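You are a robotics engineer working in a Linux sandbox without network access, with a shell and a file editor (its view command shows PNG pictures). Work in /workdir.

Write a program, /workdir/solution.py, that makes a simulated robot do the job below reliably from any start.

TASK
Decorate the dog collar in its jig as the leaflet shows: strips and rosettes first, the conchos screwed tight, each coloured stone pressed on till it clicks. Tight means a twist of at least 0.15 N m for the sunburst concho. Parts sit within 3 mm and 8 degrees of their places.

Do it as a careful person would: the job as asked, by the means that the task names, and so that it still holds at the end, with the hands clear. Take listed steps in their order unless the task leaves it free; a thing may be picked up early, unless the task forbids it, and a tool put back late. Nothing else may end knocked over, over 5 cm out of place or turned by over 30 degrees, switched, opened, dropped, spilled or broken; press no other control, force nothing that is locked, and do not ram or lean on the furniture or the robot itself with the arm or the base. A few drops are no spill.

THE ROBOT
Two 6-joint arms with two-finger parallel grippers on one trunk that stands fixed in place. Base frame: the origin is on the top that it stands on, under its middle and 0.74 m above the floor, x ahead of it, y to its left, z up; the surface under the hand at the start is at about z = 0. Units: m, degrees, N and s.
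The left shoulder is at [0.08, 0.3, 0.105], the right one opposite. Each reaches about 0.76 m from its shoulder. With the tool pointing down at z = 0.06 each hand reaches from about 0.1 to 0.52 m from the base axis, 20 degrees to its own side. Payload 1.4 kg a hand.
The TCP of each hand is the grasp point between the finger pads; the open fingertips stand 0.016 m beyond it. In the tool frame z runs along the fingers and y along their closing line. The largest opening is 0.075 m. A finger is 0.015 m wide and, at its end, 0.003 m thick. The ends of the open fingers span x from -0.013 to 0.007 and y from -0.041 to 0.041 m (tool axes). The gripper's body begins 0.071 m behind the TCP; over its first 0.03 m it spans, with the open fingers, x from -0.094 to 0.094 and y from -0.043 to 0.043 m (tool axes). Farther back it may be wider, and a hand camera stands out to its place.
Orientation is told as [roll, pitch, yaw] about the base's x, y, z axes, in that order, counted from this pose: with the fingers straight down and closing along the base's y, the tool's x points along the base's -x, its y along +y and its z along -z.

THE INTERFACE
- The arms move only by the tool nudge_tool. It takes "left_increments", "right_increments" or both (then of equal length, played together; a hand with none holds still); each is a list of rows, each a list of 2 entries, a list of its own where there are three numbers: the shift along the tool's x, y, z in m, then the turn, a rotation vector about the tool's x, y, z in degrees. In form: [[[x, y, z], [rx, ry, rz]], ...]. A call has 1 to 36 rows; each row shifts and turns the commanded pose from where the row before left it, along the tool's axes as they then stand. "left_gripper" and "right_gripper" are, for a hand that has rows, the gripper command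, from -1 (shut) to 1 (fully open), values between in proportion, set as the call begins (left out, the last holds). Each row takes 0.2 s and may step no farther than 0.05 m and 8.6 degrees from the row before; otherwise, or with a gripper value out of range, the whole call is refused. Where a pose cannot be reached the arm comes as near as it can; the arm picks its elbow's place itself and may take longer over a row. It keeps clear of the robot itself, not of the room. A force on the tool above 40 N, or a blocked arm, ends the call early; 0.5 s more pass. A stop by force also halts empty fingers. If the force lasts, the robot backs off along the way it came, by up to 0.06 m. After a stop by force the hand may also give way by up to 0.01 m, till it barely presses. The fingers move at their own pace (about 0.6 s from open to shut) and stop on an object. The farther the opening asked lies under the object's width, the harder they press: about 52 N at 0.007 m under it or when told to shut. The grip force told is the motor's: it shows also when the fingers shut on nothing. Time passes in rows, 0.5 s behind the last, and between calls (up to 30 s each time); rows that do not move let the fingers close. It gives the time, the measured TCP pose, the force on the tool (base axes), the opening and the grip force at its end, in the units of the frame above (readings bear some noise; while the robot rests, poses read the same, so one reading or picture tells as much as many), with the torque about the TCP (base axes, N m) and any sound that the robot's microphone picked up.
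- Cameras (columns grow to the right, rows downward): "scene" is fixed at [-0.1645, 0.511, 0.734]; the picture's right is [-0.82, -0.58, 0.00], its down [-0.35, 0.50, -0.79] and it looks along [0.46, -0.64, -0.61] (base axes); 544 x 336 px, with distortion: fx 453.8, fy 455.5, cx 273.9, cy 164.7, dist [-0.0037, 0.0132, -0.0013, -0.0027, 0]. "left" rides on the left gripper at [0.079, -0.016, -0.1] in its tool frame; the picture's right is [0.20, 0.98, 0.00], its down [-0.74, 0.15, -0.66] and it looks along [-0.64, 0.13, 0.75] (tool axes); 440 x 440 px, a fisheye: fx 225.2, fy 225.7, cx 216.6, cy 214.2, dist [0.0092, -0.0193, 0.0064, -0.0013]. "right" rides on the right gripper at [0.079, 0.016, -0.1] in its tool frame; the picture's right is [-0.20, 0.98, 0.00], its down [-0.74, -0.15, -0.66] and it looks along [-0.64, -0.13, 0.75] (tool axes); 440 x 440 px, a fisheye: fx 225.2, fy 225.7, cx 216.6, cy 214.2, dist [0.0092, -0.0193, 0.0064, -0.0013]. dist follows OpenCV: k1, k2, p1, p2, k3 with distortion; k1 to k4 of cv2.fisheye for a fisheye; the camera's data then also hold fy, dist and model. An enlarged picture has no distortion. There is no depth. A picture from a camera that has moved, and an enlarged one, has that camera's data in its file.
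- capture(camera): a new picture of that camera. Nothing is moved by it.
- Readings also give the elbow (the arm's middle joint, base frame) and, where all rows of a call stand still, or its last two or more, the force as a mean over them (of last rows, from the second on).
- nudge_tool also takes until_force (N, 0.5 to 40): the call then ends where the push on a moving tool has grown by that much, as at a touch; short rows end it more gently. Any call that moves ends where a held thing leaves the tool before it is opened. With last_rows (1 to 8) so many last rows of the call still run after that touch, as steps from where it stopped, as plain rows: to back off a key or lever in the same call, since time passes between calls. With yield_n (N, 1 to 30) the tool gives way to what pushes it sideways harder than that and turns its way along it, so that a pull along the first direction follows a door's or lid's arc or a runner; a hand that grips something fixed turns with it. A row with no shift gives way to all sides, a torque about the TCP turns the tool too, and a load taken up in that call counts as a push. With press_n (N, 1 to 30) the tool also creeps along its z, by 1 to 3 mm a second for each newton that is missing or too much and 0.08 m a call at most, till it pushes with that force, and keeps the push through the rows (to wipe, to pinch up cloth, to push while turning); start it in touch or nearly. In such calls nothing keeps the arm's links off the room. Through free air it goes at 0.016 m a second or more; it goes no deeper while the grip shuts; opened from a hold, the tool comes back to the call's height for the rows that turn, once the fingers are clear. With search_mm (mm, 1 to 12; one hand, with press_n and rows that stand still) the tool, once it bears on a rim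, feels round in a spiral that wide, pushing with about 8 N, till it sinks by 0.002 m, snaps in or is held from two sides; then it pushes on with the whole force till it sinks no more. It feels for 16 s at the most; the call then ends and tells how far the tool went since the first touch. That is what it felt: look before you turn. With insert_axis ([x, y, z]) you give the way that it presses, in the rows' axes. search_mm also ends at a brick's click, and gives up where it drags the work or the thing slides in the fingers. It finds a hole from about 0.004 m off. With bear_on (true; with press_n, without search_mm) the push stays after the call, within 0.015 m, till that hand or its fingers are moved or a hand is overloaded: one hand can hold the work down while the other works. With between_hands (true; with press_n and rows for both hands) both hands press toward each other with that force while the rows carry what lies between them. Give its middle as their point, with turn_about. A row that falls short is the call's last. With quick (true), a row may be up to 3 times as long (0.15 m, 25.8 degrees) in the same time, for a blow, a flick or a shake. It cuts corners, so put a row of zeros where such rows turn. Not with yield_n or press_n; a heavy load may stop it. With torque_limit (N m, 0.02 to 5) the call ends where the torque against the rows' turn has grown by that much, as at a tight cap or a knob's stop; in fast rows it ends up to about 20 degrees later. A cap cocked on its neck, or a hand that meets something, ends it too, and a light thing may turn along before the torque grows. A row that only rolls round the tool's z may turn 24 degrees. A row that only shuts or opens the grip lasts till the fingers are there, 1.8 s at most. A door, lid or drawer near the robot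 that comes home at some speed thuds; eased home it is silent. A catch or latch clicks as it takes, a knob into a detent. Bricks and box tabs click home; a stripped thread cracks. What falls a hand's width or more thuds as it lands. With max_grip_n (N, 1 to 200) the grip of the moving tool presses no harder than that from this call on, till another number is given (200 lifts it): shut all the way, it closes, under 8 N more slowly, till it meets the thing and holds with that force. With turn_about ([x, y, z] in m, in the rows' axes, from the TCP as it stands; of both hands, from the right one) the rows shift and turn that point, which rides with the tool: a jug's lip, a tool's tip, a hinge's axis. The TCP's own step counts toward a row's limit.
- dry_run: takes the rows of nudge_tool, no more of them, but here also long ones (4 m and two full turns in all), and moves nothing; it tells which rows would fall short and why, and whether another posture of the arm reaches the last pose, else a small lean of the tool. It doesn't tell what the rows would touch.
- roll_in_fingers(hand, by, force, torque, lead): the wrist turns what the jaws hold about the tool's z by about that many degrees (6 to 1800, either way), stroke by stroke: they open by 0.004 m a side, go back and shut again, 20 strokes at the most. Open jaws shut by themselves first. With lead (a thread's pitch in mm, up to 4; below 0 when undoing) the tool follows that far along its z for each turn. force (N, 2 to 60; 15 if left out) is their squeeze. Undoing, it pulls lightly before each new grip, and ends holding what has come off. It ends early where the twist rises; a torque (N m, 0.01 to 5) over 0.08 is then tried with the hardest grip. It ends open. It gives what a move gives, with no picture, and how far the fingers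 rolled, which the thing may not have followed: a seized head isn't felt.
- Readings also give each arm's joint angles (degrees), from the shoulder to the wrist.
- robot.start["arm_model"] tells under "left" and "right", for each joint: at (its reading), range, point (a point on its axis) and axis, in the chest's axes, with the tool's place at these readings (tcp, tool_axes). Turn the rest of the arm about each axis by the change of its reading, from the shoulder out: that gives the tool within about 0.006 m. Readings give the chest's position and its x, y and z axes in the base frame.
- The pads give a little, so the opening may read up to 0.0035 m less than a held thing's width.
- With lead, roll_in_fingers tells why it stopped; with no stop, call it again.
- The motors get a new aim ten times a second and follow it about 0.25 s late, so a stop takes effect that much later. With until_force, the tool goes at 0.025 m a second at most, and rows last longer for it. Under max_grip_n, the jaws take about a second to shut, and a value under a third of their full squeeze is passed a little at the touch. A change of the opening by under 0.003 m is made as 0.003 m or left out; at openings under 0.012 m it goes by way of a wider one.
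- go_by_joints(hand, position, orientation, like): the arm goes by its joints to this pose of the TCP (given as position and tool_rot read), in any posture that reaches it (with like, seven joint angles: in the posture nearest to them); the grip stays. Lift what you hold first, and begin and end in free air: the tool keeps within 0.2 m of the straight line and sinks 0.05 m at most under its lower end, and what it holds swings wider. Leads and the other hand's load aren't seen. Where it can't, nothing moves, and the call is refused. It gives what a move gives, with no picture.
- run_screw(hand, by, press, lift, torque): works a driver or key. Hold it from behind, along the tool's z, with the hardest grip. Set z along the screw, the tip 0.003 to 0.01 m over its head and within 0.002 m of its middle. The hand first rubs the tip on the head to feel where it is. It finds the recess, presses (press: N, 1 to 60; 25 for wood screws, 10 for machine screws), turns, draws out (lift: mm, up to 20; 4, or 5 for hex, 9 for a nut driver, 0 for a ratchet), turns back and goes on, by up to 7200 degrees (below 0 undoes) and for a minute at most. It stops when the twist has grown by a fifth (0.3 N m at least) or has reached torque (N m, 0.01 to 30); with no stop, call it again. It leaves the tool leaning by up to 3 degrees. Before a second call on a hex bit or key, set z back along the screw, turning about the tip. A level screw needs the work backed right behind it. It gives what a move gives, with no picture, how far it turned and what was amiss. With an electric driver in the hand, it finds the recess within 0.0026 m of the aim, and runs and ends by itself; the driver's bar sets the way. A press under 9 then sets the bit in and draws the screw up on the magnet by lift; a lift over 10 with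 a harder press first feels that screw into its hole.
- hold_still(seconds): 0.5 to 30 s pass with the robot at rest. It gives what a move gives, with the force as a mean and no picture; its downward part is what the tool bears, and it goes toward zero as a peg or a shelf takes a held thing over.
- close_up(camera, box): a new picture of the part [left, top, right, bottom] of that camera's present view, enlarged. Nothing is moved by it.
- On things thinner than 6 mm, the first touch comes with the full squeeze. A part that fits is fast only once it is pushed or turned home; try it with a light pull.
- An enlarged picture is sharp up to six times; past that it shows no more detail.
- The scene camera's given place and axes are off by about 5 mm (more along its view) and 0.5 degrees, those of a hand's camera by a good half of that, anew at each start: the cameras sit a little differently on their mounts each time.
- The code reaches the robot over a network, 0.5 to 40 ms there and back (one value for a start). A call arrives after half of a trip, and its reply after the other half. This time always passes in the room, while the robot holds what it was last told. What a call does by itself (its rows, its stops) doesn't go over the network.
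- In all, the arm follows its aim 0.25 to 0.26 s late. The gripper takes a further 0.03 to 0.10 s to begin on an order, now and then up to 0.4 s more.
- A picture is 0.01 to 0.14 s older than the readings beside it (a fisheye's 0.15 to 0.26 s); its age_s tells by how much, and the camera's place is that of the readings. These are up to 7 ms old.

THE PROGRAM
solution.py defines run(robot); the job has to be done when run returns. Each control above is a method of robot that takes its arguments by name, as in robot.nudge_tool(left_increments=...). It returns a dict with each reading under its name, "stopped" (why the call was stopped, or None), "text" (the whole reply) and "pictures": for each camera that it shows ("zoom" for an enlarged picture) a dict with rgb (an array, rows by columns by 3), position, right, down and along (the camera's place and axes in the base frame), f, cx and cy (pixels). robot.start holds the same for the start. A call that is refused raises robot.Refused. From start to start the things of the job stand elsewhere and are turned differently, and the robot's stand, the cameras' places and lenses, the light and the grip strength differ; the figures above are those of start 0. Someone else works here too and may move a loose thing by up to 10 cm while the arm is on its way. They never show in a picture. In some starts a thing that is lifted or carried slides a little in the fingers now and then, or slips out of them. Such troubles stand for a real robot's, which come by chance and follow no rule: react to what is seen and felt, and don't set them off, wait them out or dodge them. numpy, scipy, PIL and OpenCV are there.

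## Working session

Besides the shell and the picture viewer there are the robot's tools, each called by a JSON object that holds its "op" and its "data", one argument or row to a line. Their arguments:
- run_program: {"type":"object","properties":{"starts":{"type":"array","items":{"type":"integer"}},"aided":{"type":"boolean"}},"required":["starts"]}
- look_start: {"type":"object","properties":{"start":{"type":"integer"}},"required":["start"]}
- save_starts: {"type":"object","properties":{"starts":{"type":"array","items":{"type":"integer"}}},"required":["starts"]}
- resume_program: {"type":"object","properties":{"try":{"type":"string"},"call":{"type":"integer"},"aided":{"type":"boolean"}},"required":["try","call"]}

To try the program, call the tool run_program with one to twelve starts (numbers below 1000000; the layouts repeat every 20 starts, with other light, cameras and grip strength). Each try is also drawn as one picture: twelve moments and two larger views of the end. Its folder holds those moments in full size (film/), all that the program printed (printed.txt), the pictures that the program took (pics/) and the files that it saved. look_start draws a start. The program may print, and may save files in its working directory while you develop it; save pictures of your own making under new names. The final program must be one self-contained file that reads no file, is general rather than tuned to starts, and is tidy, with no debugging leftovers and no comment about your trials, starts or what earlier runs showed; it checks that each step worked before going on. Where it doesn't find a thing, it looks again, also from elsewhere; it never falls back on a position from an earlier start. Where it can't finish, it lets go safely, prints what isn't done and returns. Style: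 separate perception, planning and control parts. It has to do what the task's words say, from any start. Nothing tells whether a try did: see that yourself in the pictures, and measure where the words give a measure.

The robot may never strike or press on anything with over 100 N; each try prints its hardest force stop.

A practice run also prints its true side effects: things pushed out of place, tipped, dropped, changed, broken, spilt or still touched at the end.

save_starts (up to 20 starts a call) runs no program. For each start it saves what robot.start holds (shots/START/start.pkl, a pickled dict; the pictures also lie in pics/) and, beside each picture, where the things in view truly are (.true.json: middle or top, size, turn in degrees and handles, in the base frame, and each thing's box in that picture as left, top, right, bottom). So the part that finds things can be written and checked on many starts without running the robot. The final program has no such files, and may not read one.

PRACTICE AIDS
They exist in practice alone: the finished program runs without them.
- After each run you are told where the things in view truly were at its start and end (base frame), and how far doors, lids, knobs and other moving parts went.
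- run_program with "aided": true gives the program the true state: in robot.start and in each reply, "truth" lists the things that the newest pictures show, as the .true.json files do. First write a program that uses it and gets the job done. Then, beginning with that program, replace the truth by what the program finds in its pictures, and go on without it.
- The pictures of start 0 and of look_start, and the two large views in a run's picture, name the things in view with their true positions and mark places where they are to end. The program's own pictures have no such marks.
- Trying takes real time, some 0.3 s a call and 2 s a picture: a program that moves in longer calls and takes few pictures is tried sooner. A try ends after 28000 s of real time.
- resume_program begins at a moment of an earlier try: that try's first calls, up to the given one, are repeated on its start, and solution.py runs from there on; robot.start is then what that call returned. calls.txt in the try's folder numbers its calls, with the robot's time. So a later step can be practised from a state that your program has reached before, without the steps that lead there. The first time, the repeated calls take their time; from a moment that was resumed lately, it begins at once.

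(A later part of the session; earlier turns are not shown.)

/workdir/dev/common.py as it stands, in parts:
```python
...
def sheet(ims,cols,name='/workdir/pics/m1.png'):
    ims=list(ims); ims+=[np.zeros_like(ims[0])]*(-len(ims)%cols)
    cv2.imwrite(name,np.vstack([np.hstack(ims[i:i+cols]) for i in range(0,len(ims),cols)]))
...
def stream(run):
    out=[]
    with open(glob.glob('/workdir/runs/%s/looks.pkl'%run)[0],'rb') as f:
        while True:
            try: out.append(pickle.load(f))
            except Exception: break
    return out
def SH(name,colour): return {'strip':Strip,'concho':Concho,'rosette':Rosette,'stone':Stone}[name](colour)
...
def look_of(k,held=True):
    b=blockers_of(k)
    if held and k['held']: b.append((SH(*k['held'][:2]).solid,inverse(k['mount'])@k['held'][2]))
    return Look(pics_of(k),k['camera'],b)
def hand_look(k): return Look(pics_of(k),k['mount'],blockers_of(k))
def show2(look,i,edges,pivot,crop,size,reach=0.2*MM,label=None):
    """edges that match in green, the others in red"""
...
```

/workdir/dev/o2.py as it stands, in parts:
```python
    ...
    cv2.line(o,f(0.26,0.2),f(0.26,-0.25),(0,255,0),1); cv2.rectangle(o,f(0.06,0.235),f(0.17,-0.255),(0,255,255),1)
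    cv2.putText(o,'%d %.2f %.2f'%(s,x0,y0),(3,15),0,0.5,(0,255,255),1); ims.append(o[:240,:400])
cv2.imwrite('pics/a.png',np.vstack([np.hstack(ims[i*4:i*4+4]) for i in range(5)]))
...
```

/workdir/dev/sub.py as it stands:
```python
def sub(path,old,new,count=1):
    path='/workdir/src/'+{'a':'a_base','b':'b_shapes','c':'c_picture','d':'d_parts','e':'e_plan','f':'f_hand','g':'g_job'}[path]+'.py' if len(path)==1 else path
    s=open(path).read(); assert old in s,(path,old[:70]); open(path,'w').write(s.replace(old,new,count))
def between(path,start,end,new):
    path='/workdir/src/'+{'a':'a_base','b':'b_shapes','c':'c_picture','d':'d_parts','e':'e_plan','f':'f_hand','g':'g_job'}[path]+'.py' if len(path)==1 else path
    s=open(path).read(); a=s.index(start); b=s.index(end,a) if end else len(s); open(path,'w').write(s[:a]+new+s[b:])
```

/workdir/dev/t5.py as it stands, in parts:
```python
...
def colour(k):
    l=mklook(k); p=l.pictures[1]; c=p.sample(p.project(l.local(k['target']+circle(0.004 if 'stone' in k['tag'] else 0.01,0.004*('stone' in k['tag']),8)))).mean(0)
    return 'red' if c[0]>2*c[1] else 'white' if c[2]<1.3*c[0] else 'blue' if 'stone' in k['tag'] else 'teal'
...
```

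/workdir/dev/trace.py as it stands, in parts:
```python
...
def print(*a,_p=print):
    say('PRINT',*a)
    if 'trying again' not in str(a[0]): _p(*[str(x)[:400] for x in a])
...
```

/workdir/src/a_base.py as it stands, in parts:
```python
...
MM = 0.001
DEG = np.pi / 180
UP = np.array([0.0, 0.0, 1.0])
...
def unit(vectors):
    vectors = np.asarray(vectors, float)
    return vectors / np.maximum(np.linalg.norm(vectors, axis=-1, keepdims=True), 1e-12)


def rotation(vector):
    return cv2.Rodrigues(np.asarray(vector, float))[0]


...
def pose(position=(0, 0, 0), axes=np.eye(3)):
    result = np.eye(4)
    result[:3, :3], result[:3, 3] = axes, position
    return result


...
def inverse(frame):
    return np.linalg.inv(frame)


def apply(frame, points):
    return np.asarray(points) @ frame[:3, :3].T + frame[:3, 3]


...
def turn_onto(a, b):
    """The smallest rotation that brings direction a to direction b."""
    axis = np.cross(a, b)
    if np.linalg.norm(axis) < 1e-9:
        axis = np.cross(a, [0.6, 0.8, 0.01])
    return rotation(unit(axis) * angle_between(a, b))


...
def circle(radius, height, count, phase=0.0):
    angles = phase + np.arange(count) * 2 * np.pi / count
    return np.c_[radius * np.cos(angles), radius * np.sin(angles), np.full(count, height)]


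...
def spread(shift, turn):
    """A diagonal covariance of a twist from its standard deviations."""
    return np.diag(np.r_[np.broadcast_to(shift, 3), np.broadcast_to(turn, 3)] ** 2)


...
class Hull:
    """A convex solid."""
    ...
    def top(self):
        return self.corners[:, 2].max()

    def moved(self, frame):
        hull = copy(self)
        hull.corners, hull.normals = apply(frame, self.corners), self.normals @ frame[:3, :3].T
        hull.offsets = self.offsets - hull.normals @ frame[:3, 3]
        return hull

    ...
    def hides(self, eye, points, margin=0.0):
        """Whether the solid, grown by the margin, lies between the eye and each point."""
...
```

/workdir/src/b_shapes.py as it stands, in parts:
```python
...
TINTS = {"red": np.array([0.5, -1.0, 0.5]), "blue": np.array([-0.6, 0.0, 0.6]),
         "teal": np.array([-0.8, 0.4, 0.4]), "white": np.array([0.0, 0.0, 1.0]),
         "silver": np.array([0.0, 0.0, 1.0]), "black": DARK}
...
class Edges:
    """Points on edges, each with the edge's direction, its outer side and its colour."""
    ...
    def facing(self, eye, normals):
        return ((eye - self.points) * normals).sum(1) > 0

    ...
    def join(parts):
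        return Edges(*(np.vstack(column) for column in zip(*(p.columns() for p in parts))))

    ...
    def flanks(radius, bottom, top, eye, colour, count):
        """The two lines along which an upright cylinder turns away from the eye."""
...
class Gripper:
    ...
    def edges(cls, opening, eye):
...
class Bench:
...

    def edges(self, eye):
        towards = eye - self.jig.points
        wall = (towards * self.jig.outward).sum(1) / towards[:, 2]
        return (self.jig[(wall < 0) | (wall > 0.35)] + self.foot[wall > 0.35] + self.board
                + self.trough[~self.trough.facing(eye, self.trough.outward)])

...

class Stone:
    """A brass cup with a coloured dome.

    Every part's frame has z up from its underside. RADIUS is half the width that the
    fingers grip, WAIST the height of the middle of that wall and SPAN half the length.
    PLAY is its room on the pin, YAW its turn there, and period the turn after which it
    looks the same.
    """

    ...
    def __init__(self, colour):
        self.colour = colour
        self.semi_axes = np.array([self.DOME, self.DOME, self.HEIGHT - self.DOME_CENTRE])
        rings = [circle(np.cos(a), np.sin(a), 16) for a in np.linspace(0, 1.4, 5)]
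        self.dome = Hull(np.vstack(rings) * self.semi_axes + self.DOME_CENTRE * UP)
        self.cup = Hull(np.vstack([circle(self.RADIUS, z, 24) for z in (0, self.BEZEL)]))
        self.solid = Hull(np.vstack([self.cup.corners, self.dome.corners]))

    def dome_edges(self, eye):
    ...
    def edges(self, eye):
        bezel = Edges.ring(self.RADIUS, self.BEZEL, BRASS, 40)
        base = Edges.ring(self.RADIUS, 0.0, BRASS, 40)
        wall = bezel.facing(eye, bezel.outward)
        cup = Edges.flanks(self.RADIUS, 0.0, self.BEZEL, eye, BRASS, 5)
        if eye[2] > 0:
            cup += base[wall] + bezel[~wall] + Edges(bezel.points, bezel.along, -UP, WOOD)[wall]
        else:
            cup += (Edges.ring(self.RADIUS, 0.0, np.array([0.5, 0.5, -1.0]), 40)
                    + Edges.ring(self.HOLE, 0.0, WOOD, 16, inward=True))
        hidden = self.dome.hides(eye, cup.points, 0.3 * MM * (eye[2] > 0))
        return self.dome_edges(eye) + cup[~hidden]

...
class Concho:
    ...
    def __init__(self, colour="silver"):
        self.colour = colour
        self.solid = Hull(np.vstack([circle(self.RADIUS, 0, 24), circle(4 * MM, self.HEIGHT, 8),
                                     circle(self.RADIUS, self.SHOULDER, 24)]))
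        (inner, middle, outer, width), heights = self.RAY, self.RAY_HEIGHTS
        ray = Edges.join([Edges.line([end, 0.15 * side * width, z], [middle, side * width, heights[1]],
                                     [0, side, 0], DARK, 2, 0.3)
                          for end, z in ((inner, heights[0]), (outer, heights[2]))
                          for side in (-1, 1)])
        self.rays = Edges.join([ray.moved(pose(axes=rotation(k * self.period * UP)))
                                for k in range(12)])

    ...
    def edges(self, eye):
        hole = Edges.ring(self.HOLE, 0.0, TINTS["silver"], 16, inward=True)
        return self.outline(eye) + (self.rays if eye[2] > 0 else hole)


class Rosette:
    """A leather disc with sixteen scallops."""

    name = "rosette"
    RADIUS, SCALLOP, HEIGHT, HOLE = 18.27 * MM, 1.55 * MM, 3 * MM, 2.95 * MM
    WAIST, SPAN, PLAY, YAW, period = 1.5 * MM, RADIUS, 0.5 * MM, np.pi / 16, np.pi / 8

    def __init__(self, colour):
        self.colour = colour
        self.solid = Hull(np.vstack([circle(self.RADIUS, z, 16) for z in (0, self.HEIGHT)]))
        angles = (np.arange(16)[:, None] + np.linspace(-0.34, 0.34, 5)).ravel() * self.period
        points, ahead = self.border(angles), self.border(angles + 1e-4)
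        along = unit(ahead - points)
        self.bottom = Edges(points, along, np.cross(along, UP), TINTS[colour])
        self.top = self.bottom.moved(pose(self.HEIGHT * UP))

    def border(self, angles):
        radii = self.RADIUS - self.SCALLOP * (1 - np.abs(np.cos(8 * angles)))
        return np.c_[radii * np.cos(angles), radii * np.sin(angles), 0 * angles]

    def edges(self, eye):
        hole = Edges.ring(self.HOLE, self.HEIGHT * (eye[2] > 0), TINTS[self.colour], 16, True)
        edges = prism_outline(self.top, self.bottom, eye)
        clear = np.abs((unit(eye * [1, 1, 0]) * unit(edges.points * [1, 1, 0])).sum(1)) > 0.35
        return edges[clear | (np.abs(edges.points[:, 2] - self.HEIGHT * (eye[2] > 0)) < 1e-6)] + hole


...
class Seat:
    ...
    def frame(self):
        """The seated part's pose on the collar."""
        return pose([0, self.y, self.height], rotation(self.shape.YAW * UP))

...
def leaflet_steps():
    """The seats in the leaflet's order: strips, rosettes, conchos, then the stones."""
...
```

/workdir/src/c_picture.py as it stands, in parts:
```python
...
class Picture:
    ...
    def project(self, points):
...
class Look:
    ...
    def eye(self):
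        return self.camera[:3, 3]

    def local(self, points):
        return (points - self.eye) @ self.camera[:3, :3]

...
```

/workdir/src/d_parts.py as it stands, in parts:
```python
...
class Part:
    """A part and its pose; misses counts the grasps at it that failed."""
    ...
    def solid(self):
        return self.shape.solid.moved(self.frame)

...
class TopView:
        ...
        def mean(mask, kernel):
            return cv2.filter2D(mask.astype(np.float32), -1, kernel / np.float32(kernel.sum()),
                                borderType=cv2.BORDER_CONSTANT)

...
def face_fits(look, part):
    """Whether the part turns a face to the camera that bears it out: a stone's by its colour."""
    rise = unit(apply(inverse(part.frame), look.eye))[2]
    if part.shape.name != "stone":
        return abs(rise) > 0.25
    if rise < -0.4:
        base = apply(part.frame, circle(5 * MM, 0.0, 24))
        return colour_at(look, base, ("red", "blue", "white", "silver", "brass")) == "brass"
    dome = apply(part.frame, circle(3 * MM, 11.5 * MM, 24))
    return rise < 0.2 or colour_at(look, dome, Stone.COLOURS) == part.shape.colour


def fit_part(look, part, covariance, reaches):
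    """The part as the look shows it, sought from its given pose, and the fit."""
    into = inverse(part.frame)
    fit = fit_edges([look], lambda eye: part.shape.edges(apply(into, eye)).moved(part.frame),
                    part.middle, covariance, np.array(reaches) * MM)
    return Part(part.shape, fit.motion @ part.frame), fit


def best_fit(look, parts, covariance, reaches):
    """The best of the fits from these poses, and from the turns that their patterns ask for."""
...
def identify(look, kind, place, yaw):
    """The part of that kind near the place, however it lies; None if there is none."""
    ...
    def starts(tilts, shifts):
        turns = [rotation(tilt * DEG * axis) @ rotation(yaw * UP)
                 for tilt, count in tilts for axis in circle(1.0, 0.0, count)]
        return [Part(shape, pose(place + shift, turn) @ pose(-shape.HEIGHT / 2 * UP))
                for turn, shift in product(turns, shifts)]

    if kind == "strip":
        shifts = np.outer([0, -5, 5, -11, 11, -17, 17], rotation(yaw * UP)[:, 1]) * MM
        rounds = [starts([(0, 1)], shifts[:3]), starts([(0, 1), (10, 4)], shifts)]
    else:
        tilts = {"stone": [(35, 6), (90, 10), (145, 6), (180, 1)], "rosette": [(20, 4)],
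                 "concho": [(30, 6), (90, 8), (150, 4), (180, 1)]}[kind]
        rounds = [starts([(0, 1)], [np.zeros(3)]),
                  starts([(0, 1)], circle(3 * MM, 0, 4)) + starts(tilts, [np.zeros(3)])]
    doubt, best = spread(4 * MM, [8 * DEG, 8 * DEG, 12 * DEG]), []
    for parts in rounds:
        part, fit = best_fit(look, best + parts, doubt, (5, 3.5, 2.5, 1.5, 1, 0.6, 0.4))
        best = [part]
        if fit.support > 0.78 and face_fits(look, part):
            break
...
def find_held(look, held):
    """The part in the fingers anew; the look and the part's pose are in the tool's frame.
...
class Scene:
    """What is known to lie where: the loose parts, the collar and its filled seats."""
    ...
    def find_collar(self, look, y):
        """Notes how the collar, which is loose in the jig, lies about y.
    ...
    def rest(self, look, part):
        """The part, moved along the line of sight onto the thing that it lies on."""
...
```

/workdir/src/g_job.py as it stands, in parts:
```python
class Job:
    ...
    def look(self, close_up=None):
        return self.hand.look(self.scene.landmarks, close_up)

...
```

View /workdir/pics/m1.png

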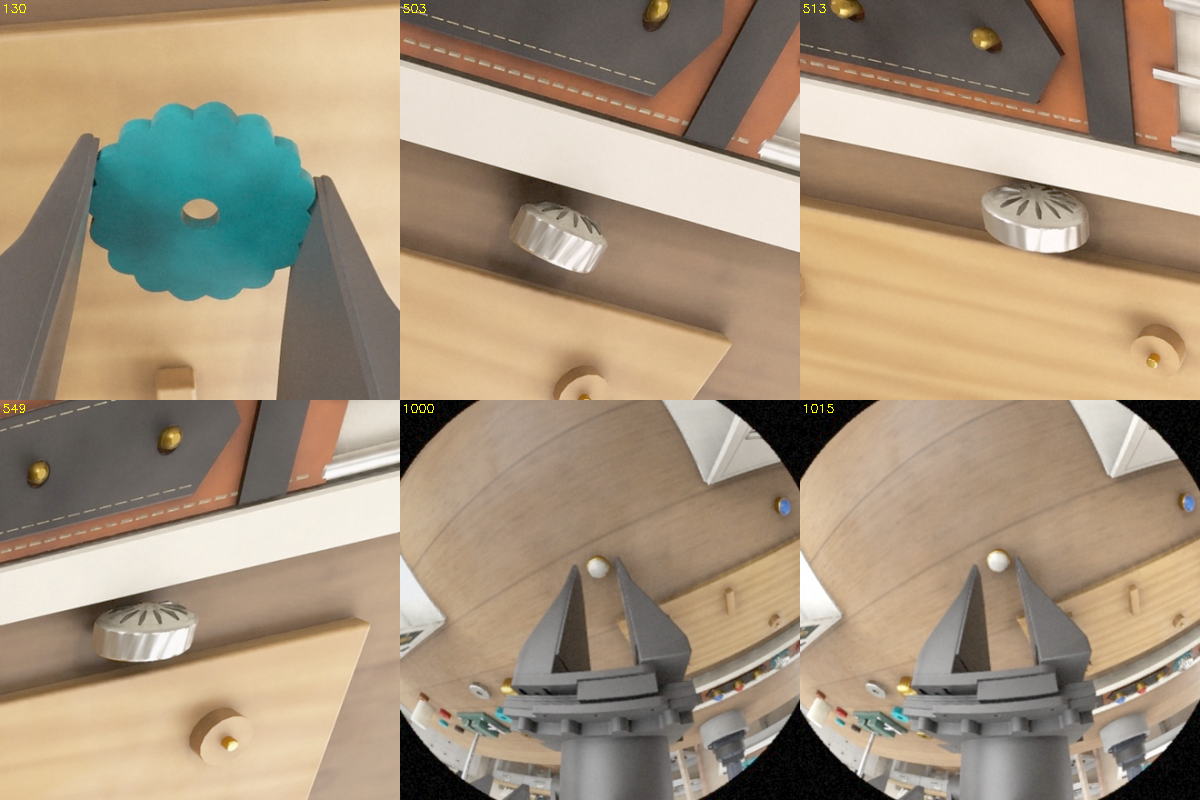

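```bash
cd /workdir; sed -n 1,237p src/c_picture.py | grep -v '^\s*$' | sed -n 62,215p; sed -n 305,357p src/c_picture.py | grep -v '^\s*$'
```

```text
        at = np.arange(len(best)), best
        curvature = np.minimum(before[at] - 2 * here[at] + after[at], -1e-6)
        fine = np.clip(0.5 * (before[at] - after[at]) / curvature, -1, 1)
        return offsets[best] + step * fine, peaks[at]
@dataclass
class Look:
    """Pictures from one place of a camera, the widest first, and what hides things there."""
    pictures: list
    camera: np.ndarray
    blockers: list = field(default_factory=list)
    @property
    def eye(self):
        return self.camera[:3, 3]
    def local(self, points):
        return (points - self.eye) @ self.camera[:3, :3]
    def hidden(self, points, margin=0.5 * MM):
        """Whether a blocker, a solid with its pose in the camera's frame, hides each point."""
        local, hidden = self.local(points), np.zeros(len(points), bool)
        for solid, frame in self.blockers:
            into = inverse(frame)
            hidden |= solid.hides(into[:3, 3], apply(into, local), margin)
        return hidden
    def on_level(self, picture, pixels, height):
        """Where the rays through these pixels meet a level plane."""
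        rays = picture.rays(pixels) @ self.camera[:3, :3].T
        return self.eye + rays * ((height - self.eye[2]) / np.minimum(rays[..., 2:], -1e-3))
    def measure(self, edges, reach, pivot):
        """Seeks each edge in the sharpest picture that shows it.
        Gives for each edge in view how its place in the picture changes with a twist about
        the pivot, how far off it was found (both in pixels), and the steepness there.
        """
        edges = edges[~self.hidden(edges.points, 0.5 * MM + 0.3 * reach)]
        rows = [np.empty((0, 9))]
        for picture in sorted(self.pictures, key=lambda p: -p.focal[0]):
            shown = picture.shows(picture.project(self.local(edges.points)))
            if not shown.any():
                continue
            seen, edges = edges[shown], edges[~shown]
            pixels = picture.project(self.local(seen.points))
            slopes = np.stack([picture.project(self.local(seen.points + 1e-5 * axis)) - pixels
                               for axis in np.eye(3)], -1) / 1e-5
            normals = unit(np.einsum("nij,nj->ni", slopes, seen.along))[:, ::-1] * [1, -1]
            pulls = np.einsum("ni,nij->nj", normals, slopes)
            sides = np.where((pulls * seen.outward).sum(1, keepdims=True) < 0, -1, 1)
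            span = max(1.5, reach * picture.focal[0] / np.linalg.norm(pivot - self.eye))
            offsets, steepness = picture.find_edges(pixels, normals * sides, seen.colour, span)
            pulls *= sides
            rows.append(np.c_[pulls, np.cross(seen.points - pivot, pulls), offsets,
                              steepness * max(1.0, span / 8), np.full(len(seen), span)])
        return np.vstack(rows)
@dataclass
class Fit:
    """A rigid motion that lays a shape on the pictures, and how well they bear it out."""
    motion: np.ndarray
    information: np.ndarray
    in_view: int
    matched: int
    @property
    def support(self):
        return self.matched / max(self.in_view, 1)
    @property
    def score(self):
        """The support, with less credit to a shape of which little is in view."""
        return self.matched / (self.in_view + 20)
def fit_edges(looks, edges_from, pivot, covariance, reaches):
    """Moves a shape till its edges, as edges_from(eye) gives them, meet those in the looks.
    The covariance is that of the shape's twist about the pivot beforehand; the reaches
    tell, round by round, how far from its place an edge is sought.
    """
    prior, twist = np.linalg.inv(covariance), np.zeros(6)
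    for reach in reaches:
        moved = motion(twist, pivot)
        rows = np.vstack([look.measure(edges_from(apply(inverse(moved), look.eye)).moved(moved),
                                       reach, apply(moved, pivot)) for look in looks])
        found = rows[rows[:, 7] > 1.5]
        slopes, offsets, noise = found[:, :6], found[:, 6], np.maximum(0.5, found[:, 8] / 4)
        trust = 0.3 * np.minimum(1.0, found[:, 7] / 6) / noise ** 2
        step = np.zeros(6)
        for softness in (4, 2, 1, 1, 1):
            weights = trust / (1 + ((offsets - slopes @ step) / (softness * noise)) ** 2)
            information = slopes.T @ (slopes * weights[:, None])
            step = np.linalg.solve(information + prior,
                                   slopes.T @ (weights * offsets) - prior @ twist)
        twist = twist_of(motion(step, apply(moved, pivot)) @ moved, pivot)
    matched = (np.abs(offsets - slopes @ step) < 1.6 * noise) & (found[:, 7] > 3)
    return Fit(motion(twist, pivot), information, len(rows), int(matched.sum()))
# --------------------------------------------------------------------------------------
# Finding the bench, and the cameras on it
# --------------------------------------------------------------------------------------
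def colour_features(rgb):
    """Brightness and two measures of hue, all of which only shift with the light."""
    logs = np.log(np.asarray(rgb, np.float32) + 12)
    return logs @ np.array([[0.3, 1.0, 1.5], [0.4, 0.0, -3.0], [0.3, -1.0, 1.5]], np.float32)
def find_bench(look):
    """The bench's pose in the look's frame, from a top view of the table, and its score."""
    spacing, picture = 4 * MM, look.pictures[0]
    table = level_grid((-0.1, 0.72), (-0.8, 0.8), spacing, 0.01)
    pixels = picture.project(look.local(table))
    view = colour_features(picture.sample(pixels))
    shown = picture.shows(pixels)
    view[~shown] = np.median(view[shown], axis=0)
    best = (-1.0, np.eye(4))
    for yaw in np.arange(-30, 31, 2) * DEG:
        turned = pose(axes=rotation(yaw * UP))
        corners = apply(turned, rectangle((-0.05, 0.185), (-0.3, 0.275), 0))
        spans = np.c_[corners.min(0), corners.max(0)]
        patch = level_grid(spans[0], spans[1], spacing, 0)
        on_bench = apply(inverse(turned), patch)
        model = colour_features(Bench.paint(on_bench))
        inside = within(on_bench, ((-0.05, 0.185), (-0.3, 0.275))).astype(np.float32)
        model = (model - model[inside > 0].mean(0)) * inside[..., None]
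        scores = cv2.matchTemplate(view, model, cv2.TM_CCOEFF_NORMED) / np.sqrt(inside.mean())
        at = np.unravel_index(scores.argmax(), scores.shape)
        if scores[at] > best[0]:
            best = (float(scores[at]), shifted(turned, (table[at] - patch[0, 0]) * [1, 1, 0]))
    return best[1], best[0]
def match_bench(look, pivot, covariance):
    """The motion of the bench, within the covariance, that best matches its colours."""
    picture, random = look.pictures[0], np.random.default_rng(0)
    points = random.uniform([-0.06, -0.32, 0], [0.2, 0.29, 0], (3000, 3))
    points[:, 2] = Bench.height(points)
    points = points[picture.shows(picture.project(look.local(points)), 15)
                    & ~look.hidden(points, 8 * MM)
                    & (np.linalg.norm(points - look.eye, axis=1) < 0.45)][:500]
    if len(points) < 100:
        return np.eye(4)
    model = colour_features(Bench.paint(points))
    model = unit((model - model.mean(0)).ravel())
    prior, mean, scatter = np.linalg.inv(covariance), np.zeros(6), 1.5 * covariance
    for blur, count in ((5, 1500), (4, 700), (3, 500), (2, 400), (1.5, 300), (1.2, 300), (1, 300)):
        image = colour_features(cv2.GaussianBlur(picture.rgb, (0, 0), blur))
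        twists = random.multivariate_normal(mean, scatter, count)
        turns = Rotation.from_rotvec(twists[:, 3:]).as_matrix().transpose(0, 2, 1)
        places = pivot + twists[:, None, :3] + (points - pivot) @ turns
        seen = picture.sample(picture.project(look.local(places)), image)
        scores = unit((seen - seen.mean(1, keepdims=True)).reshape(count, -1)) @ model
        scores -= 0.002 * np.einsum("ni,ij,nj->n", twists, prior, twists)
        elite = twists[np.argsort(-scores)[:25]]
        mean, scatter = elite[:10].mean(0), 1.3 * np.cov(elite.T) + 0.002 * covariance
    return motion(mean, pivot)
            self.values = self.values + self.covariance @ pull
        self.correction = camera @ inverse(self.mount) @ inverse(self.plain(joints))
def slide_bench(look, doubt):
    """The shift of the bench along its length that best matches its colours."""
    picture = look.pictures[0]
    points = level_grid((-0.032, 0.168), (-0.42, 0.4), 4 * MM, 0.0).reshape(-1, 3)
    points[:, 2] = Bench.height(points * [1, 0, 0])
    pixels = picture.project(look.local(points))
    shown = picture.shows(pixels) & ~look.hidden(points, 4 * MM)
    if shown.sum() < 200:
        return np.eye(4)
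    points, seen = points[shown], colour_features(picture.sample(pixels[shown]))
    seen = unit((seen - seen.mean(0)).ravel())
    def score(shift):
        model = colour_features(Bench.paint(points - [0, shift, 0]))
        return seen @ unit((model - model.mean(0)).ravel()) - 0.001 * (shift / doubt) ** 2
    return pose([0, max(np.arange(-4 * doubt, 4 * doubt, 2 * MM), key=score), 0])
def locate_camera(look, pivot, covariance, edges_from):
    """Corrects the look's camera pose by the bench's edges; None where they don't fit."""
    def attempt(camera, reaches):
        trial = Look(look.pictures, camera, look.blockers)
        fit = fit_edges([trial], edges_from, pivot, 4 * covariance, np.array(reaches) * MM)
        trial.camera = inverse(fit.motion) @ camera
        return fit, trial
    doubt = np.sqrt(np.linalg.eigvalsh(covariance[:3, :3]).max())
    tries = [attempt(look.camera, (4, 2, 1, 0.5, 0.3))] if doubt < 3 * MM else []
    if not tries or tries[0][0].support < 0.6:
        wider = covariance + spread(3 * MM, 0.7 * DEG)
        for start in (np.eye(4), match_bench(look, pivot, wider)):
            _, trial = attempt(inverse(start) @ look.camera, (10, 7, 4, 2, 1))
            slide = slide_bench(trial, max(doubt, 4 * MM))
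            tries.append(attempt(inverse(slide) @ trial.camera, (4, 2, 1, 0.5, 0.3)))
    fit, trial = max(tries, key=lambda tried: tried[0].matched)
    if fit.support < (0.45 if doubt < 3 * MM else 0.65) or fit.matched < 60:
        return None
    look.camera = trial.camera
    return fit
def fit_mount(views, opening, mount):
    """The camera's true pose on the hand, from views of the open fingers; None if they fail."""
    fit = fit_edges([Look(pictures, mount) for pictures in views],
                    lambda eye: Gripper.edges(opening, eye), Gripper.TIP * UP,
                    spread(3 * MM, 0.3 * DEG), np.array([7, 6, 4, 2.5, 1.5, 0.8, 0.4, 0.3]) * MM)
    fit_mount.fit = fit
    return inverse(fit.motion) @ mount if fit.support > 0.5 else None
```

```bash
cd /workdir/dev; cat > z1.py <<'E'
from common import *
import re
ORG={0:(.19,-.10),1:(.24,.05),2:(.24,-.05),3:(.19,-.15),4:(.24,-.05),5:(.19,-.20),6:(.24,.05),7:(.19,0),8:(.19,-.10),9:(.24,-.15),10:(.19,-.10),11:(.19,0),12:(.24,0),13:(.19,0),14:(.24,-.05),15:(.24,.05),16:(.24,-.15),17:(.24,.05),18:(.24,0),19:(.24,-.15)}
R={}
for d in sorted(glob.glob('/workdir/runs/'+sys.argv[1])):
    run=d.split('/')[-1]; A={k['n']:k for k in stream(run) if k['tag']=='look'}
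    for l in open(d+'/verbose.txt'):
        m=re.match(r'(\d+) +refresh True (\w+) (\w+) \[([^\]]*)\] t0',l)
        if not m or int(m[1]) not in A: continue
        k=A[int(m[1])]; p=np.array([float(x) for x in m[4].split()])*MM; look=look_of(k); sh=SH(m[3],m[2])
        if m[3]=='strip': continue
        part,fit=best_fit(look,[Part(sh,pose(p))],spread(6*MM,[0.3*DEG,0.3*DEG,8*DEG]),(4,2.5,1.5,1,0.6,0.4,0.3))
        R.setdefault((m[3],m[2]),[]).append((run[-2:],k['n'],int(p[0]/MM),int(p[1]/MM),round((part.frame[2,3]-p[2])/MM,1),round(fit.support,2)))
for key,r in R.items():
    z=np.array([x[4] for x in r if x[2]<160]); print(key,len(z),z.mean().round(2),z.std().round(2),' far:',[(x[0],x[2],x[3],float(x[4])) for x in r if x[2]>=160][:24])
E
python3 z1.py '021*'
```

```text
('rosette', 'teal') 18 -0.47 0.48  far: []
('rosette', 'red') 5 -0.02 0.3  far: []
('concho', 'silver') 24 0.83 0.82  far: [('63', 191, -78, -0.4), ('63', 191, -78, 0.0), ('63', 205, 115, 0.9), ('63', 205, 115, 1.1), ('81', 206, -219, 1.5), ('81', 206, -219, 2.4), ('81', 216, -267, 0.4), ('81', 216, -267, 1.3)]
('stone', 'blue') 5 0.0 0.5  far: [('81', 201, -61, 0.1), ('81', 201, -60, 0.5)]
('stone', 'red') 6 0.78 0.47  far: []
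('stone', 'white') 4 1.25 0.17  far: [('63', 221, 225, 1.7), ('63', 222, 224, 1.6), ('63', 221, 225, 2.3), ('63', 222, 224, 1.9), ('63', 221, 226, 2.4), ('63', 222, 224, 2.4), ('63', 221, 226, 3.3), ('63', 222, 224, 2.8), ('63', 221, 225, 3.2), ('63', 222, 224, 2.4), ('63', 221, 226, 2.9), ('63', 222, 224, 2.8), ('63', 221, 226, 3.1), ('63', 222, 224, 2.9), ('63', 220, 226, 0.5), ('63', 222, 225, 2.6), ('63', 221, 226, 3.2), ('63', 221, 226, 3.3), ('63', 222, 224, 3.5), ('63', 222, 224, 3.8), ('63', 224, 224, 4.0), ('63', 224, 221, 3.7), ('63', 221, 227, 4.4), ('63', 222, 225, 5.0)]
```

```bash
cd /workdir/dev; cat >> common.py <<'E'
ORG={0:(.19,-.10),1:(.24,.05),2:(.24,-.05),3:(.19,-.15),4:(.24,-.05),5:(.19,-.20),6:(.24,.05),7:(.19,0),8:(.19,-.10),9:(.24,-.15),10:(.19,-.10),11:(.19,0),12:(.24,0),13:(.19,0),14:(.24,-.05),15:(.24,.05),16:(.24,-.15),17:(.24,.05),18:(.24,0),19:(.24,-.15)}
def origin(run): return np.r_[ORG[int(run.split('start')[-1])%20],0]
def runs(p): return [d.split('/')[-1] for d in sorted(glob.glob('/workdir/runs/'+p))]
E
cat > z2.py <<'E'
from common import *
import re
CZ={'strip':1.0,'rosette':1.0,'concho':5.0,'stone':6.0}
R={}
for run in runs(sys.argv[1]):
    O=origin(run); A={k['n']:k for k in stream(run) if k['tag']=='look'}; last=-99
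    for l in open('/workdir/runs/%s/verbose.txt'%run):
        m=re.match(r'(\d+) +PART at \[([^\]]*)\]',l)
        if not m: continue
        k=A[int(m[1])]; name=k['held'][0]; sh=SH(*k['held'][:2]); T=k['camera']@inverse(k['mount']); hl=hand_look(k)
        f=find_held(hl,Part(sh,k['held'][2]))
        if f is None: continue
        free,fit=fit_part(hl,f,spread(2*MM,[0.3*DEG,0.5*DEG,3*DEG]),(1.5,1,0.6,0.4,0.3))
        p=(T@f.frame)[:3,3]; c=[np.array(t['centre'])-O for t in k['truth'] if name in t['name'] and 'centre' in t]; c=min(c,key=lambda x:np.linalg.norm(x-p-CZ[name]*MM*UP))
        z=c[2]/MM-CZ[name]; row=[p[2]/MM-z,(T@free.frame)[2,3]/MM-z,fit.support,z]
        if k['n']-last>9: R.setdefault(name,[]).append([run[-2:],k['n'],[]])
        last=k['n']; R[name][-1][2].append(row)
for name,g in R.items():
    M=np.array([np.mean(x[2],0) for x in g]); print(name,'firm',M[:,0].round(1),'\n   free',M[:,1].round(1),'\n   mean',M[:,:3].mean(0),'sd',M[:,:2].std(0),'last z',[round(x[2][-1][3]) for x in g])
E
python3 z2.py '021*'
```

```text
strip firm [-0.7 -1.6 -1.3 -1.  -1.5 -1.1 -0.8 -0.7] 
   free [ 0.1 -0.2 -0.5 -0.1 -0.1 -0.5 -0.6  0.1] 
   mean [-1.09 -0.21  0.85] sd [0.32 0.26] last z [18, 21, 19, 20, 20, 22, 20, 19]
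rosette firm [-0.4  0.1 -0.4 -0.8 -0.5 -1.9 -0.  -3.2 -1.9 -0.4] 
   free [-0.8 -0.1 -0.5 -0.9 -0.7 -1.8 -0.7 -2.1 -1.3 -0.4] 
   mean [-0.94 -0.93  0.89] sd [0.99 0.6 ] last z [18, 19, 19, 20, 19, 19, 18, 24, 20, 20]
concho firm [-0.8 -0.7  1.  -0.3  0.  -1.5  0.5 -0.  -1.8 -1.3 -0.4] 
   free [ 0.3  0.2  1.4  0.7  0.7  0.1  0.1  0.4 -0.6  0.3  0.9] 
   mean [-0.47  0.41  0.62] sd [0.82 0.49] last z [20, 20, 20, 22, 20, 29, 22, 20, 20, 21, 20]
stone firm [-0.3 -1.3 -0.5 -0.6 -1.1 -1.1  0.7 -0.8 -1.4] 
   free [ 0.  -1.1  0.9 -0.6 -1.   0.1  1.2 -1.  -0.4] 
   mean [-0.72 -0.22  0.68] sd [0.61 0.78] last z [19, 18, 18, 19, 19, 18, 18, 19, 19]
```

```bash
cd /workdir/dev; cat > z3.py <<'E'
from common import *
import re
seats=leaflet_steps(); G=[]
for run in runs('021*')+runs('019*'):
    O=origin(run); A={k['n']:k for k in stream(run) if k['tag']=='look'}; last=-99
    for l in open('/workdir/runs/%s/verbose.txt'%run):
        m=re.match(r'(\d+) +PART at \[([^\]]*)\]',l)
        if not m: continue
        k=A[int(m[1])]; k['O']=O
        if k['n']-last>9: G.append([])
        last=k['n']; G[-1].append(k)
CZ={'strip':1.0,'rosette':1.0,'concho':5.0,'stone':6.0}
def tz(k,p):
    name=k['held'][0]; c=[np.array(t['centre'])-k['O'] for t in k['truth'] if name in t['name'] and 'centre' in t]; return min(c,key=lambda x:np.linalg.norm(x-p-CZ[name]*MM*UP))[2]/MM-CZ[name]
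def variant(depth,tilt):
    def f(look,held):
        sight=unit(held.middle-look.eye); c=spread(1.5*MM,[0.5*DEG,(tilt if held.shape.period else 0.5)*DEG,3*DEG]); c[:3,:3]-=((1.5*MM)**2-(depth*MM)**2)*np.outer(sight,sight)
        return best_fit(look,[held],c,(3,2,1,0.8,0.8))[0]
    return f
V={'firm':variant(0.05,2),'free2':variant(1.5,2),'free.5':variant(1.5,0.5),'half':variant(0.25,1)}
R={}
for g in G:
    k=g[-1]; name=k['held'][0]; sh=SH(*k['held'][:2]); T=k['camera']@inverse(k['mount'])
    z=tz(k,(T@k['held'][2])[:3,3])
    if z>20.5 or name=='strip': continue
    sc=Scene(0); sc.collar_pose=k['collar']; sc.filled=seats[:k['filled']]; seat=seats[k['filled']]; sc.find_collar(look_of(k),seat.y)
    for v,f in V.items():
        p=Part(sh,g[0]['held'][2])
        for kk in g[:3]+g[3:][-1:]: p=f(hand_look(kk),p)
        rel=apply(inverse(sc.collar_pose),(T@p.frame)[:3,3])-[0,seat.y,0]; t=(rel*[1,1,0])@T[:3,:3]/MM
        R.setdefault((name,v),[]).append([t[0],t[1],rel[2]/MM-z,Part(sh,T@p.frame).tilt/DEG])
for key,r in sorted(R.items()): r=np.array(r); print(key,len(r),'mean',r.mean(0),'sd',r.std(0))
E
python3 z3.py
```

```text
('concho', 'firm') 10 mean [-0.72 -0.2  -0.82  0.8 ] sd [0.49 0.38 0.42 0.55]
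('concho', 'free.5') 10 mean [ 0.56 -0.09  0.71  0.73] sd [0.72 0.32 0.64 0.42]
('concho', 'free2') 10 mean [ 0.55 -0.08  0.68  0.82] sd [0.59 0.32 0.48 0.5 ]
('concho', 'half') 10 mean [-0.55 -0.18 -0.66  0.55] sd [0.49 0.37 0.39 0.47]
('rosette', 'firm') 13 mean [-0.13  0.12 -0.34  0.65] sd [0.58 0.63 0.62 0.66]
('rosette', 'free.5') 13 mean [-0.    0.17 -0.14  0.72] sd [0.72 0.61 0.62 0.77]
('rosette', 'free2') 13 mean [-0.25  0.16 -0.5   0.9 ] sd [0.62 0.62 0.48 0.66]
('rosette', 'half') 13 mean [-0.13  0.13 -0.35  0.63] sd [0.58 0.62 0.56 0.58]
('stone', 'firm') 19 mean [ 3.69 -1.96  0.54  2.49] sd [4.56 2.33 1.14 2.21]
('stone', 'free.5') 19 mean [ 3.99 -1.87  0.99  2.47] sd [4.43 2.34 1.24 2.24]
('stone', 'free2') 19 mean [ 3.99 -1.87  0.99  2.47] sd [4.43 2.34 1.24 2.24]
('stone', 'half') 19 mean [ 3.71 -1.95  0.58  2.49] sd [4.55 2.33 1.13 2.21]
```

```bash
cd /workdir/dev; sed -i "s/runs('021\*')+runs('019\*')/runs(sys.argv[1])/" z3.py; python3 z3.py '021*' | grep stone; grep -h -B12 "HEARD" ../runs/021_start81/verbose.txt | grep -E "PART|glide|HEARD" | cut -c1-90 | head -8
```

```text
('stone', 'firm') 9 mean [-0.64 -0.06 -0.44  0.38] sd [0.37 0.31 0.54 0.17]
('stone', 'free.5') 9 mean [-0.25  0.04  0.12  0.34] sd [0.68 0.28 1.14 0.18]
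('stone', 'free2') 9 mean [-0.25  0.04  0.12  0.34] sd [0.68 0.28 1.14 0.18]
('stone', 'half') 9 mean [-0.61 -0.05 -0.39  0.38] sd [0.37 0.3  0.57 0.17]
683   PART at [ 1.0  1.3 25.0] tilt 0.4
685   glide [ 1.3  0.7  0.6 -0.1  0.4  0.2] F [-0.2 -0.5 -0.2] q [-96, 97, -29, -8, -30, -
687   PART at [ 0.9  0.4 18.6] tilt 0.3
688   glide [ 0.9  0.2  0.8 -0.2  0.5  0.2] F [ 0.4 -0.2  0.7] q [-94, 95, -31, 1, -48, -7
690 HEARD snap
716   PART at [ 1.6  1.2 23.6] tilt 0.2
718   glide [ 1.6  0.8 -0.0 -0.0 -0.0  0.1] F [ 0.2  0.5 -0.6] q [-89, 70, -13, -40, -6, -
720   PART at [ 1.2  0.6 18.2] tilt 0.2
```

```bash
cd /workdir; sed -n 1,75p src/b_shapes.py | grep -v '^\s*$' | sed -n 4,75p; cat dev/sub.py
```

```text
# Weights of red, green and blue whose sum falls where one leaves a thing of that colour.
BRIGHT = np.array([0.3, 0.4, 0.3])
DARK = np.array([-0.6, -0.3, -0.1])
WOOD = np.array([0.6, 0.4, 0.0])
BRASS = np.array([0.3, 0.1, -1.1])
TINTS = {"red": np.array([0.5, -1.0, 0.5]), "blue": np.array([-0.6, 0.0, 0.6]),
         "teal": np.array([-0.8, 0.4, 0.4]), "white": np.array([0.0, 0.0, 1.0]),
         "silver": np.array([0.0, 0.0, 1.0]), "black": DARK}
# The colours of the things in a usual light.
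PALETTE = {"table": (86, 62, 43), "board": (139, 99, 57), "leather": (97, 46, 25),
           "white": (188, 179, 160), "silver": (135, 128, 119), "black": (29, 26, 24),
           "red": (146, 41, 33), "blue": (51, 82, 136), "teal": (39, 133, 141),
           "brass": (104, 65, 20)}
class Edges:
    """Points on edges, each with the edge's direction, its outer side and its colour."""
    def __init__(self, points, along, outward, colour):
        self.points = np.asarray(points, float).reshape(-1, 3)
        self.along, self.outward, self.colour = (
            np.broadcast_to(np.asarray(value, float), self.points.shape)
            for value in (along, outward, colour))
    def __len__(self):
        return len(self.points)
    def __add__(self, other):
        return Edges(*(np.vstack(pair) for pair in zip(self.columns(), other.columns())))
    def __getitem__(self, chosen):
        return Edges(*(column[chosen] for column in self.columns()))
    def columns(self):
        return self.points, self.along, self.outward, self.colour
    def moved(self, frame):
        turn = frame[:3, :3].T
        return Edges(apply(frame, self.points), self.along @ turn, self.outward @ turn,
                     self.colour)
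    def facing(self, eye, normals):
        return ((eye - self.points) * normals).sum(1) > 0
    @staticmethod
    def join(parts):
        return Edges(*(np.vstack(column) for column in zip(*(p.columns() for p in parts))))
    @staticmethod
    def line(start, end, outward, colour, count, spare=0.08):
        start, end = np.asarray(start, float), np.asarray(end, float)
        shares = np.linspace(spare, 1 - spare, count)[:, None]
        return Edges(start + shares * (end - start), unit(end - start), outward, colour)
    @staticmethod
    def polygon(corners, colour, spacing, inward=False):
        """The sides of a level polygon whose corners run anticlockwise."""
        sides = []
        for start, end in zip(corners, np.roll(corners, -1, axis=0)):
            length = np.linalg.norm(end - start)
            outward = np.cross(unit(end - start), -UP if inward else UP)
            sides.append(Edges.line(start, end, outward, colour, int(length / spacing) + 1,
                                    min(0.25, 0.6 * spacing / length)))
        return Edges.join(sides)
    @staticmethod
    def ring(radius, height, colour, count, inward=False):
        radial = circle(1.0, 0.0, count)
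def sub(path,old,new,count=1):
    path='/workdir/src/'+{'a':'a_base','b':'b_shapes','c':'c_picture','d':'d_parts','e':'e_plan','f':'f_hand','g':'g_job'}[path]+'.py' if len(path)==1 else path
    s=open(path).read(); assert old in s,(path,old[:70]); open(path,'w').write(s.replace(old,new,count))
def between(path,start,end,new):
    path='/workdir/src/'+{'a':'a_base','b':'b_shapes','c':'c_picture','d':'d_parts','e':'e_plan','f':'f_hand','g':'g_job'}[path]+'.py' if len(path)==1 else path
    s=open(path).read(); a=s.index(start); b=s.index(end,a) if end else len(s); open(path,'w').write(s[:a]+new+s[b:])
```

```bash
cd /workdir; cp -r src /tmp/src_021; mkdir -p dev/old; cp -r src dev/old/src_021; cd dev; cat > ed1.py <<'E'
from sub import *
between('b','class Stone:','class Stone:','''class Dome:
    """The cap of an upright spheroid, from the height of its foot to that of its top."""

    def __init__(self, radius, centre, foot, top, tint):
        self.centre, self.semi_axes = centre * UP, np.array([radius, radius, top - centre])
        self.foot = Edges.ring(radius * np.sqrt(1 - ((foot - centre) / (top - centre)) ** 2), foot, tint, 48)
        rings = [circle(np.cos(angle), np.sin(angle), 16) for angle in np.linspace(0, 1.4, 5)]
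        self.solid = Hull(np.vstack(rings) * self.semi_axes + self.centre)

    def showing(self, edges, eye, least=0.0):
        """Those of the edges on the dome whose slope faces the eye."""
        normals = unit((edges.points - self.centre) / self.semi_axes ** 2)
        return edges[(normals * unit(eye - edges.points)).sum(1) > least]

    def outline(self, eye):
        scaled, tint = (eye - self.centre) / self.semi_axes, self.foot.colour[0]
        near = 1 / np.linalg.norm(scaled)
        rim = Edges.ring(np.sqrt(1 - near ** 2), near, tint, 48).moved(pose(axes=turn_onto(UP, scaled)))
        rim = Edges(self.centre + rim.points * self.semi_axes, rim.along * self.semi_axes,
                    unit(rim.outward / self.semi_axes), tint)
        return rim[rim.points[:, 2] > self.foot.points[0, 2]]


''')
between('b','''        self.semi_axes = np.array([self.DOME,''','''    def edges(self, eye):
        bezel''','''        self.dome = Dome(self.DOME, self.DOME_CENTRE, self.SHOULDER, self.HEIGHT, TINTS[colour])
        self.cup = Hull(np.vstack([circle(self.RADIUS, z, 24) for z in (0, self.BEZEL)]))
        self.solid = Hull(np.vstack([self.cup.corners, self.dome.solid.corners]))

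''')
sub('b','''        hidden = self.dome.hides(eye, cup.points, 0.3 * MM * (eye[2] > 0))
        return self.dome_edges(eye) + cup[~hidden]''','''        dome = self.dome.outline(eye) + self.dome.showing(self.dome.foot, eye)
        return (dome[~self.cup.hides(eye, dome.points, -0.1 * MM)]
                + cup[~self.dome.solid.hides(eye, cup.points, 0.3 * MM * (eye[2] > 0))])''')
sub('b','''        (inner, middle, outer, width), heights = self.RAY''','''        self.dome = Dome(12.6 * MM, 7.3 * MM, 8.3 * MM, 11.2 * MM, TINTS[colour])
        (inner, middle, outer, width), heights = self.RAY''')
between('b','''        hole = Edges.ring(self.HOLE, 0.0, TINTS["silver"], 16, inward=True)''','class Rosette','''        tint, rise = TINTS["silver"], unit(eye - self.WAIST * UP)[2]
        hole = Edges.ring(self.HOLE, 0.0, tint, 16, inward=True)
        if abs(rise) > 0.55:
            return self.outline(eye) + (self.rays if rise > 0 else hole)
        rims = []
        for height, face in ((0.0, -UP), (self.SHOULDER, UP)):
            ring = Edges.ring(self.RADIUS, height, tint, 72)
            bounds = ring.facing(eye, ring.outward) != ring.facing(eye, face)
            rims.append(Edges(ring.points, ring.along, unit(ring.outward + face), tint)[bounds])
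        dome = self.dome.outline(eye)
        before_dome = self.dome.solid.hides(eye, 2 * rims[1].points - eye)
        dome = dome[~self.body.hides(eye, 2 * dome.points - eye)]
        return Edges.join([rims[0], rims[1][~before_dome], dome, self.dome.showing(self.rays, eye, 0.2),
                           Edges.flanks(self.RADIUS, 0.0, self.SHOULDER, eye, tint, 7),
                           hole[hole.facing(eye, -UP) & (rise < -0.25)]])


''')
sub('b','''        self.solid = Hull(np.vstack([circle(self.RADIUS, 0, 24), circle(4 * MM, self.HEIGHT, 8),
                                     circle(self.RADIUS, self.SHOULDER, 24)]))''','''        self.body = Hull(np.vstack([circle(self.RADIUS, z, 24) for z in (0, self.SHOULDER)]))
        self.solid = Hull(np.vstack([self.body.corners, circle(4 * MM, self.HEIGHT, 8)]))''')
sub('d','''        return abs(rise) > 0.25''','''        return part.shape.name == "concho" or abs(rise) > 0.25''')
sub('d','''        turns = [rotation(tilt * DEG * axis) @ rotation(yaw * UP)
                 for tilt, count in tilts for axis in circle(1.0, 0.0, count)]''','''        turns = [rotation(yaw * UP) @ rotation(tilt * DEG * axis)
                 for tilt, count in tilts for axis in circle(1.0, 0.0, count, np.pi / 2)]''')
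sub('d','''starts([(0, 1), (10, 4)], shifts)]''','''starts([(0, 1), (10, 4), (32, 2)], shifts)]''')
sub('d','''"concho": [(30, 6), (90, 8), (150, 4), (180, 1)]''','''"concho": [(30, 6), (65, 8), (90, 12), (115, 8), (150, 4), (180, 1)]''')
E
python3 ed1.py; cat > id1.py <<'E'
from common import *
# identify parts near the middle of the enlarged pictures; usage: id1.py RUN kind lo hi [step]
run,kind,lo,hi=sys.argv[1],sys.argv[2],int(sys.argv[3]),int(sys.argv[4]); O=origin(run); ims=[]; rng=np.random.default_rng(0)
A=[k for k in stream(run) if lo<=k['n']<=hi and len(k['pics'])>1 and not k['held']]; cnt=0
for k in A:
    l=look_of(k); p=l.pictures[-1]
    c=[t for t in k['truth'] if kind in t['name'] and 'centre' in t and np.linalg.norm(p.project(l.local(np.array(t['centre'])-O))-p.size/2)<p.size[0]/5]
    if not c: continue
    cnt+=1
    if len(sys.argv)>5 and cnt%int(sys.argv[5]): continue
    t=c[0]; P=np.array(t['centre'])-O; ray=P-l.eye; place=l.eye+ray*(0.012-l.eye[2])/ray[2]+np.r_[rng.normal(0,1.5*MM,2),0]
    t0=time.time(); part=identify(l,kind,place,(t['yaw']+90)*DEG if kind=='strip' else 0.0); f=identify.fit; dt=time.time()-t0
    if part:
        sc=Scene(0); rested=sc.rest(l,part); print(k['n'],'%.2f %.2f'%(f.score,f.support),((part.middle-P)/MM).round(1),((rested.middle-P)/MM).round(1),'tilt',t['tilt'],round(part.tilt/DEG),round(rested.tilt/DEG),rested.frame[:3,2].round(1),'%.1fs'%dt)
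        ims.append(show2(l,-1,part.shape.edges(apply(inverse(part.frame),l.eye)).moved(part.frame),part.middle,(part.middle,part.shape.SPAN+6*MM),240,label=str(k['n'])))
    else: print(k['n'],'None %.2f'%f.score)
if ims: sheet(ims[:10],5)
E
python3 id1.py 021_start62 concho 495 600; cp ../pics/m1.png ../pics/m2.png; python3 id1.py 021_start80 strip 110 220
```

```text
497 0.48 0.55 [ 2.   3.2 -4.4] [ 0.8  1.3 -0.5] tilt 90 91 92 [-1.   0.1 -0. ] 3.8s
500 0.58 0.65 [ 3.8  2.2 -5.9] [ 1.1  0.6 -0.5] tilt 90 90 92 [-1.   0.1 -0. ] 2.8s
503 0.61 0.72 [ 0.9  1.3 -3.3] [ 0.5  0.3 -0.5] tilt 90 90 91 [-1.   0.1 -0. ] 2.1s
506 0.59 0.70 [ 0.6 -0.3 -4.1] [ 0.4 -0.  -0.4] tilt 90 89 89 [-1.   0.1  0. ] 2.1s
513 0.61 0.69 [ 3.3 -2.5 -5.1] [ 1.1 -0.4 -0.5] tilt 90 91 92 [-1.   0.1 -0. ] 2.2s
522 0.55 0.63 [ 2.7  2.3 -2.8] [ 1.4  0.3 -0.5] tilt 90 91 92 [-1.   0.1 -0. ] 2.4s
524 0.52 0.59 [ 2.9  2.2 -3.1] [ 1.6  0.2 -0.5] tilt 90 91 92 [-1.   0.1 -0. ] 2.2s
549 0.52 0.60 [ 2.3  1.9 -4.4] [ 1.1  0.3 -0.5] tilt 90 90 92 [-1.   0.1 -0. ] 2.1s
561 0.55 0.63 [ 2.8 -0.3 -6.4] [ 1.1  0.6 -0.5] tilt 90 91 93 [-1.   0.1 -0. ] 2.3s
565 0.57 0.66 [ 1.7  0.3 -6.2] [ 0.7  0.3 -0.5] tilt 90 90 91 [-1.   0.1 -0. ] 2.5s
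568 0.64 0.74 [ 1.  -2.9 -5.2] [ 0.3 -0.6 -0.5] tilt 90 90 92 [-1.   0.1 -0. ] 2.1s
571 0.48 0.54 [ 6.5 -2.9 -7.9] [ 1.7  0.6 -0.3] tilt 90 98 97 [-1.   0.1 -0.1] 2.2s
576 None 0.41
579 0.56 0.66 [ 1.3  2.  -3.6] [ 0.8  0.7 -0.5] tilt 90 91 92 [-1.   0.1 -0. ] 2.2s
111 0.61 0.65 [0.3 1.5 0.2] [0.2 1.2 1.2] tilt 30 30 31 [ 0.5 -0.   0.9] 1.1s
120 0.50 0.54 [ 0.8  6.2 -2.5] [0.3 4.9 0.8] tilt 30 29 30 [ 0.5 -0.   0.9] 1.1s
121 0.68 0.72 [0.4 1.3 0.1] [0.3 0.8 1.1] tilt 30 30 31 [ 0.5 -0.   0.9] 1.4s
125 0.73 0.78 [ 1.1 -0.5 -0.6] [ 0.9 -0.5  1. ] tilt 30 29 30 [ 0.5 -0.   0.9] 1.2s
129 0.63 0.68 [0.2 1.3 0.2] [0.2 0.7 1.1] tilt 30 30 30 [ 0.5 -0.   0.9] 1.4s
133 0.70 0.75 [-0.1 -0.2 -0.3] [0.2 0.7 1.3] tilt 30 30 30 [ 0.5 -0.   0.9] 1.3s
137 0.67 0.71 [ 0.2 -0.4 -0.1] [0.5 0.4 1.3] tilt 30 30 30 [ 0.5 -0.   0.9] 1.3s
150 0.73 0.78 [ 0.3 -0.1  0.1] [ 0.2 -0.4  1.2] tilt 30 30 31 [ 0.5 -0.   0.9] 1.3s
151 0.74 0.79 [ 0.4 -0.1  0.3] [ 0.3 -0.4  1.3] tilt 30 30 31 [ 0.5 -0.   0.9] 1.2s
```

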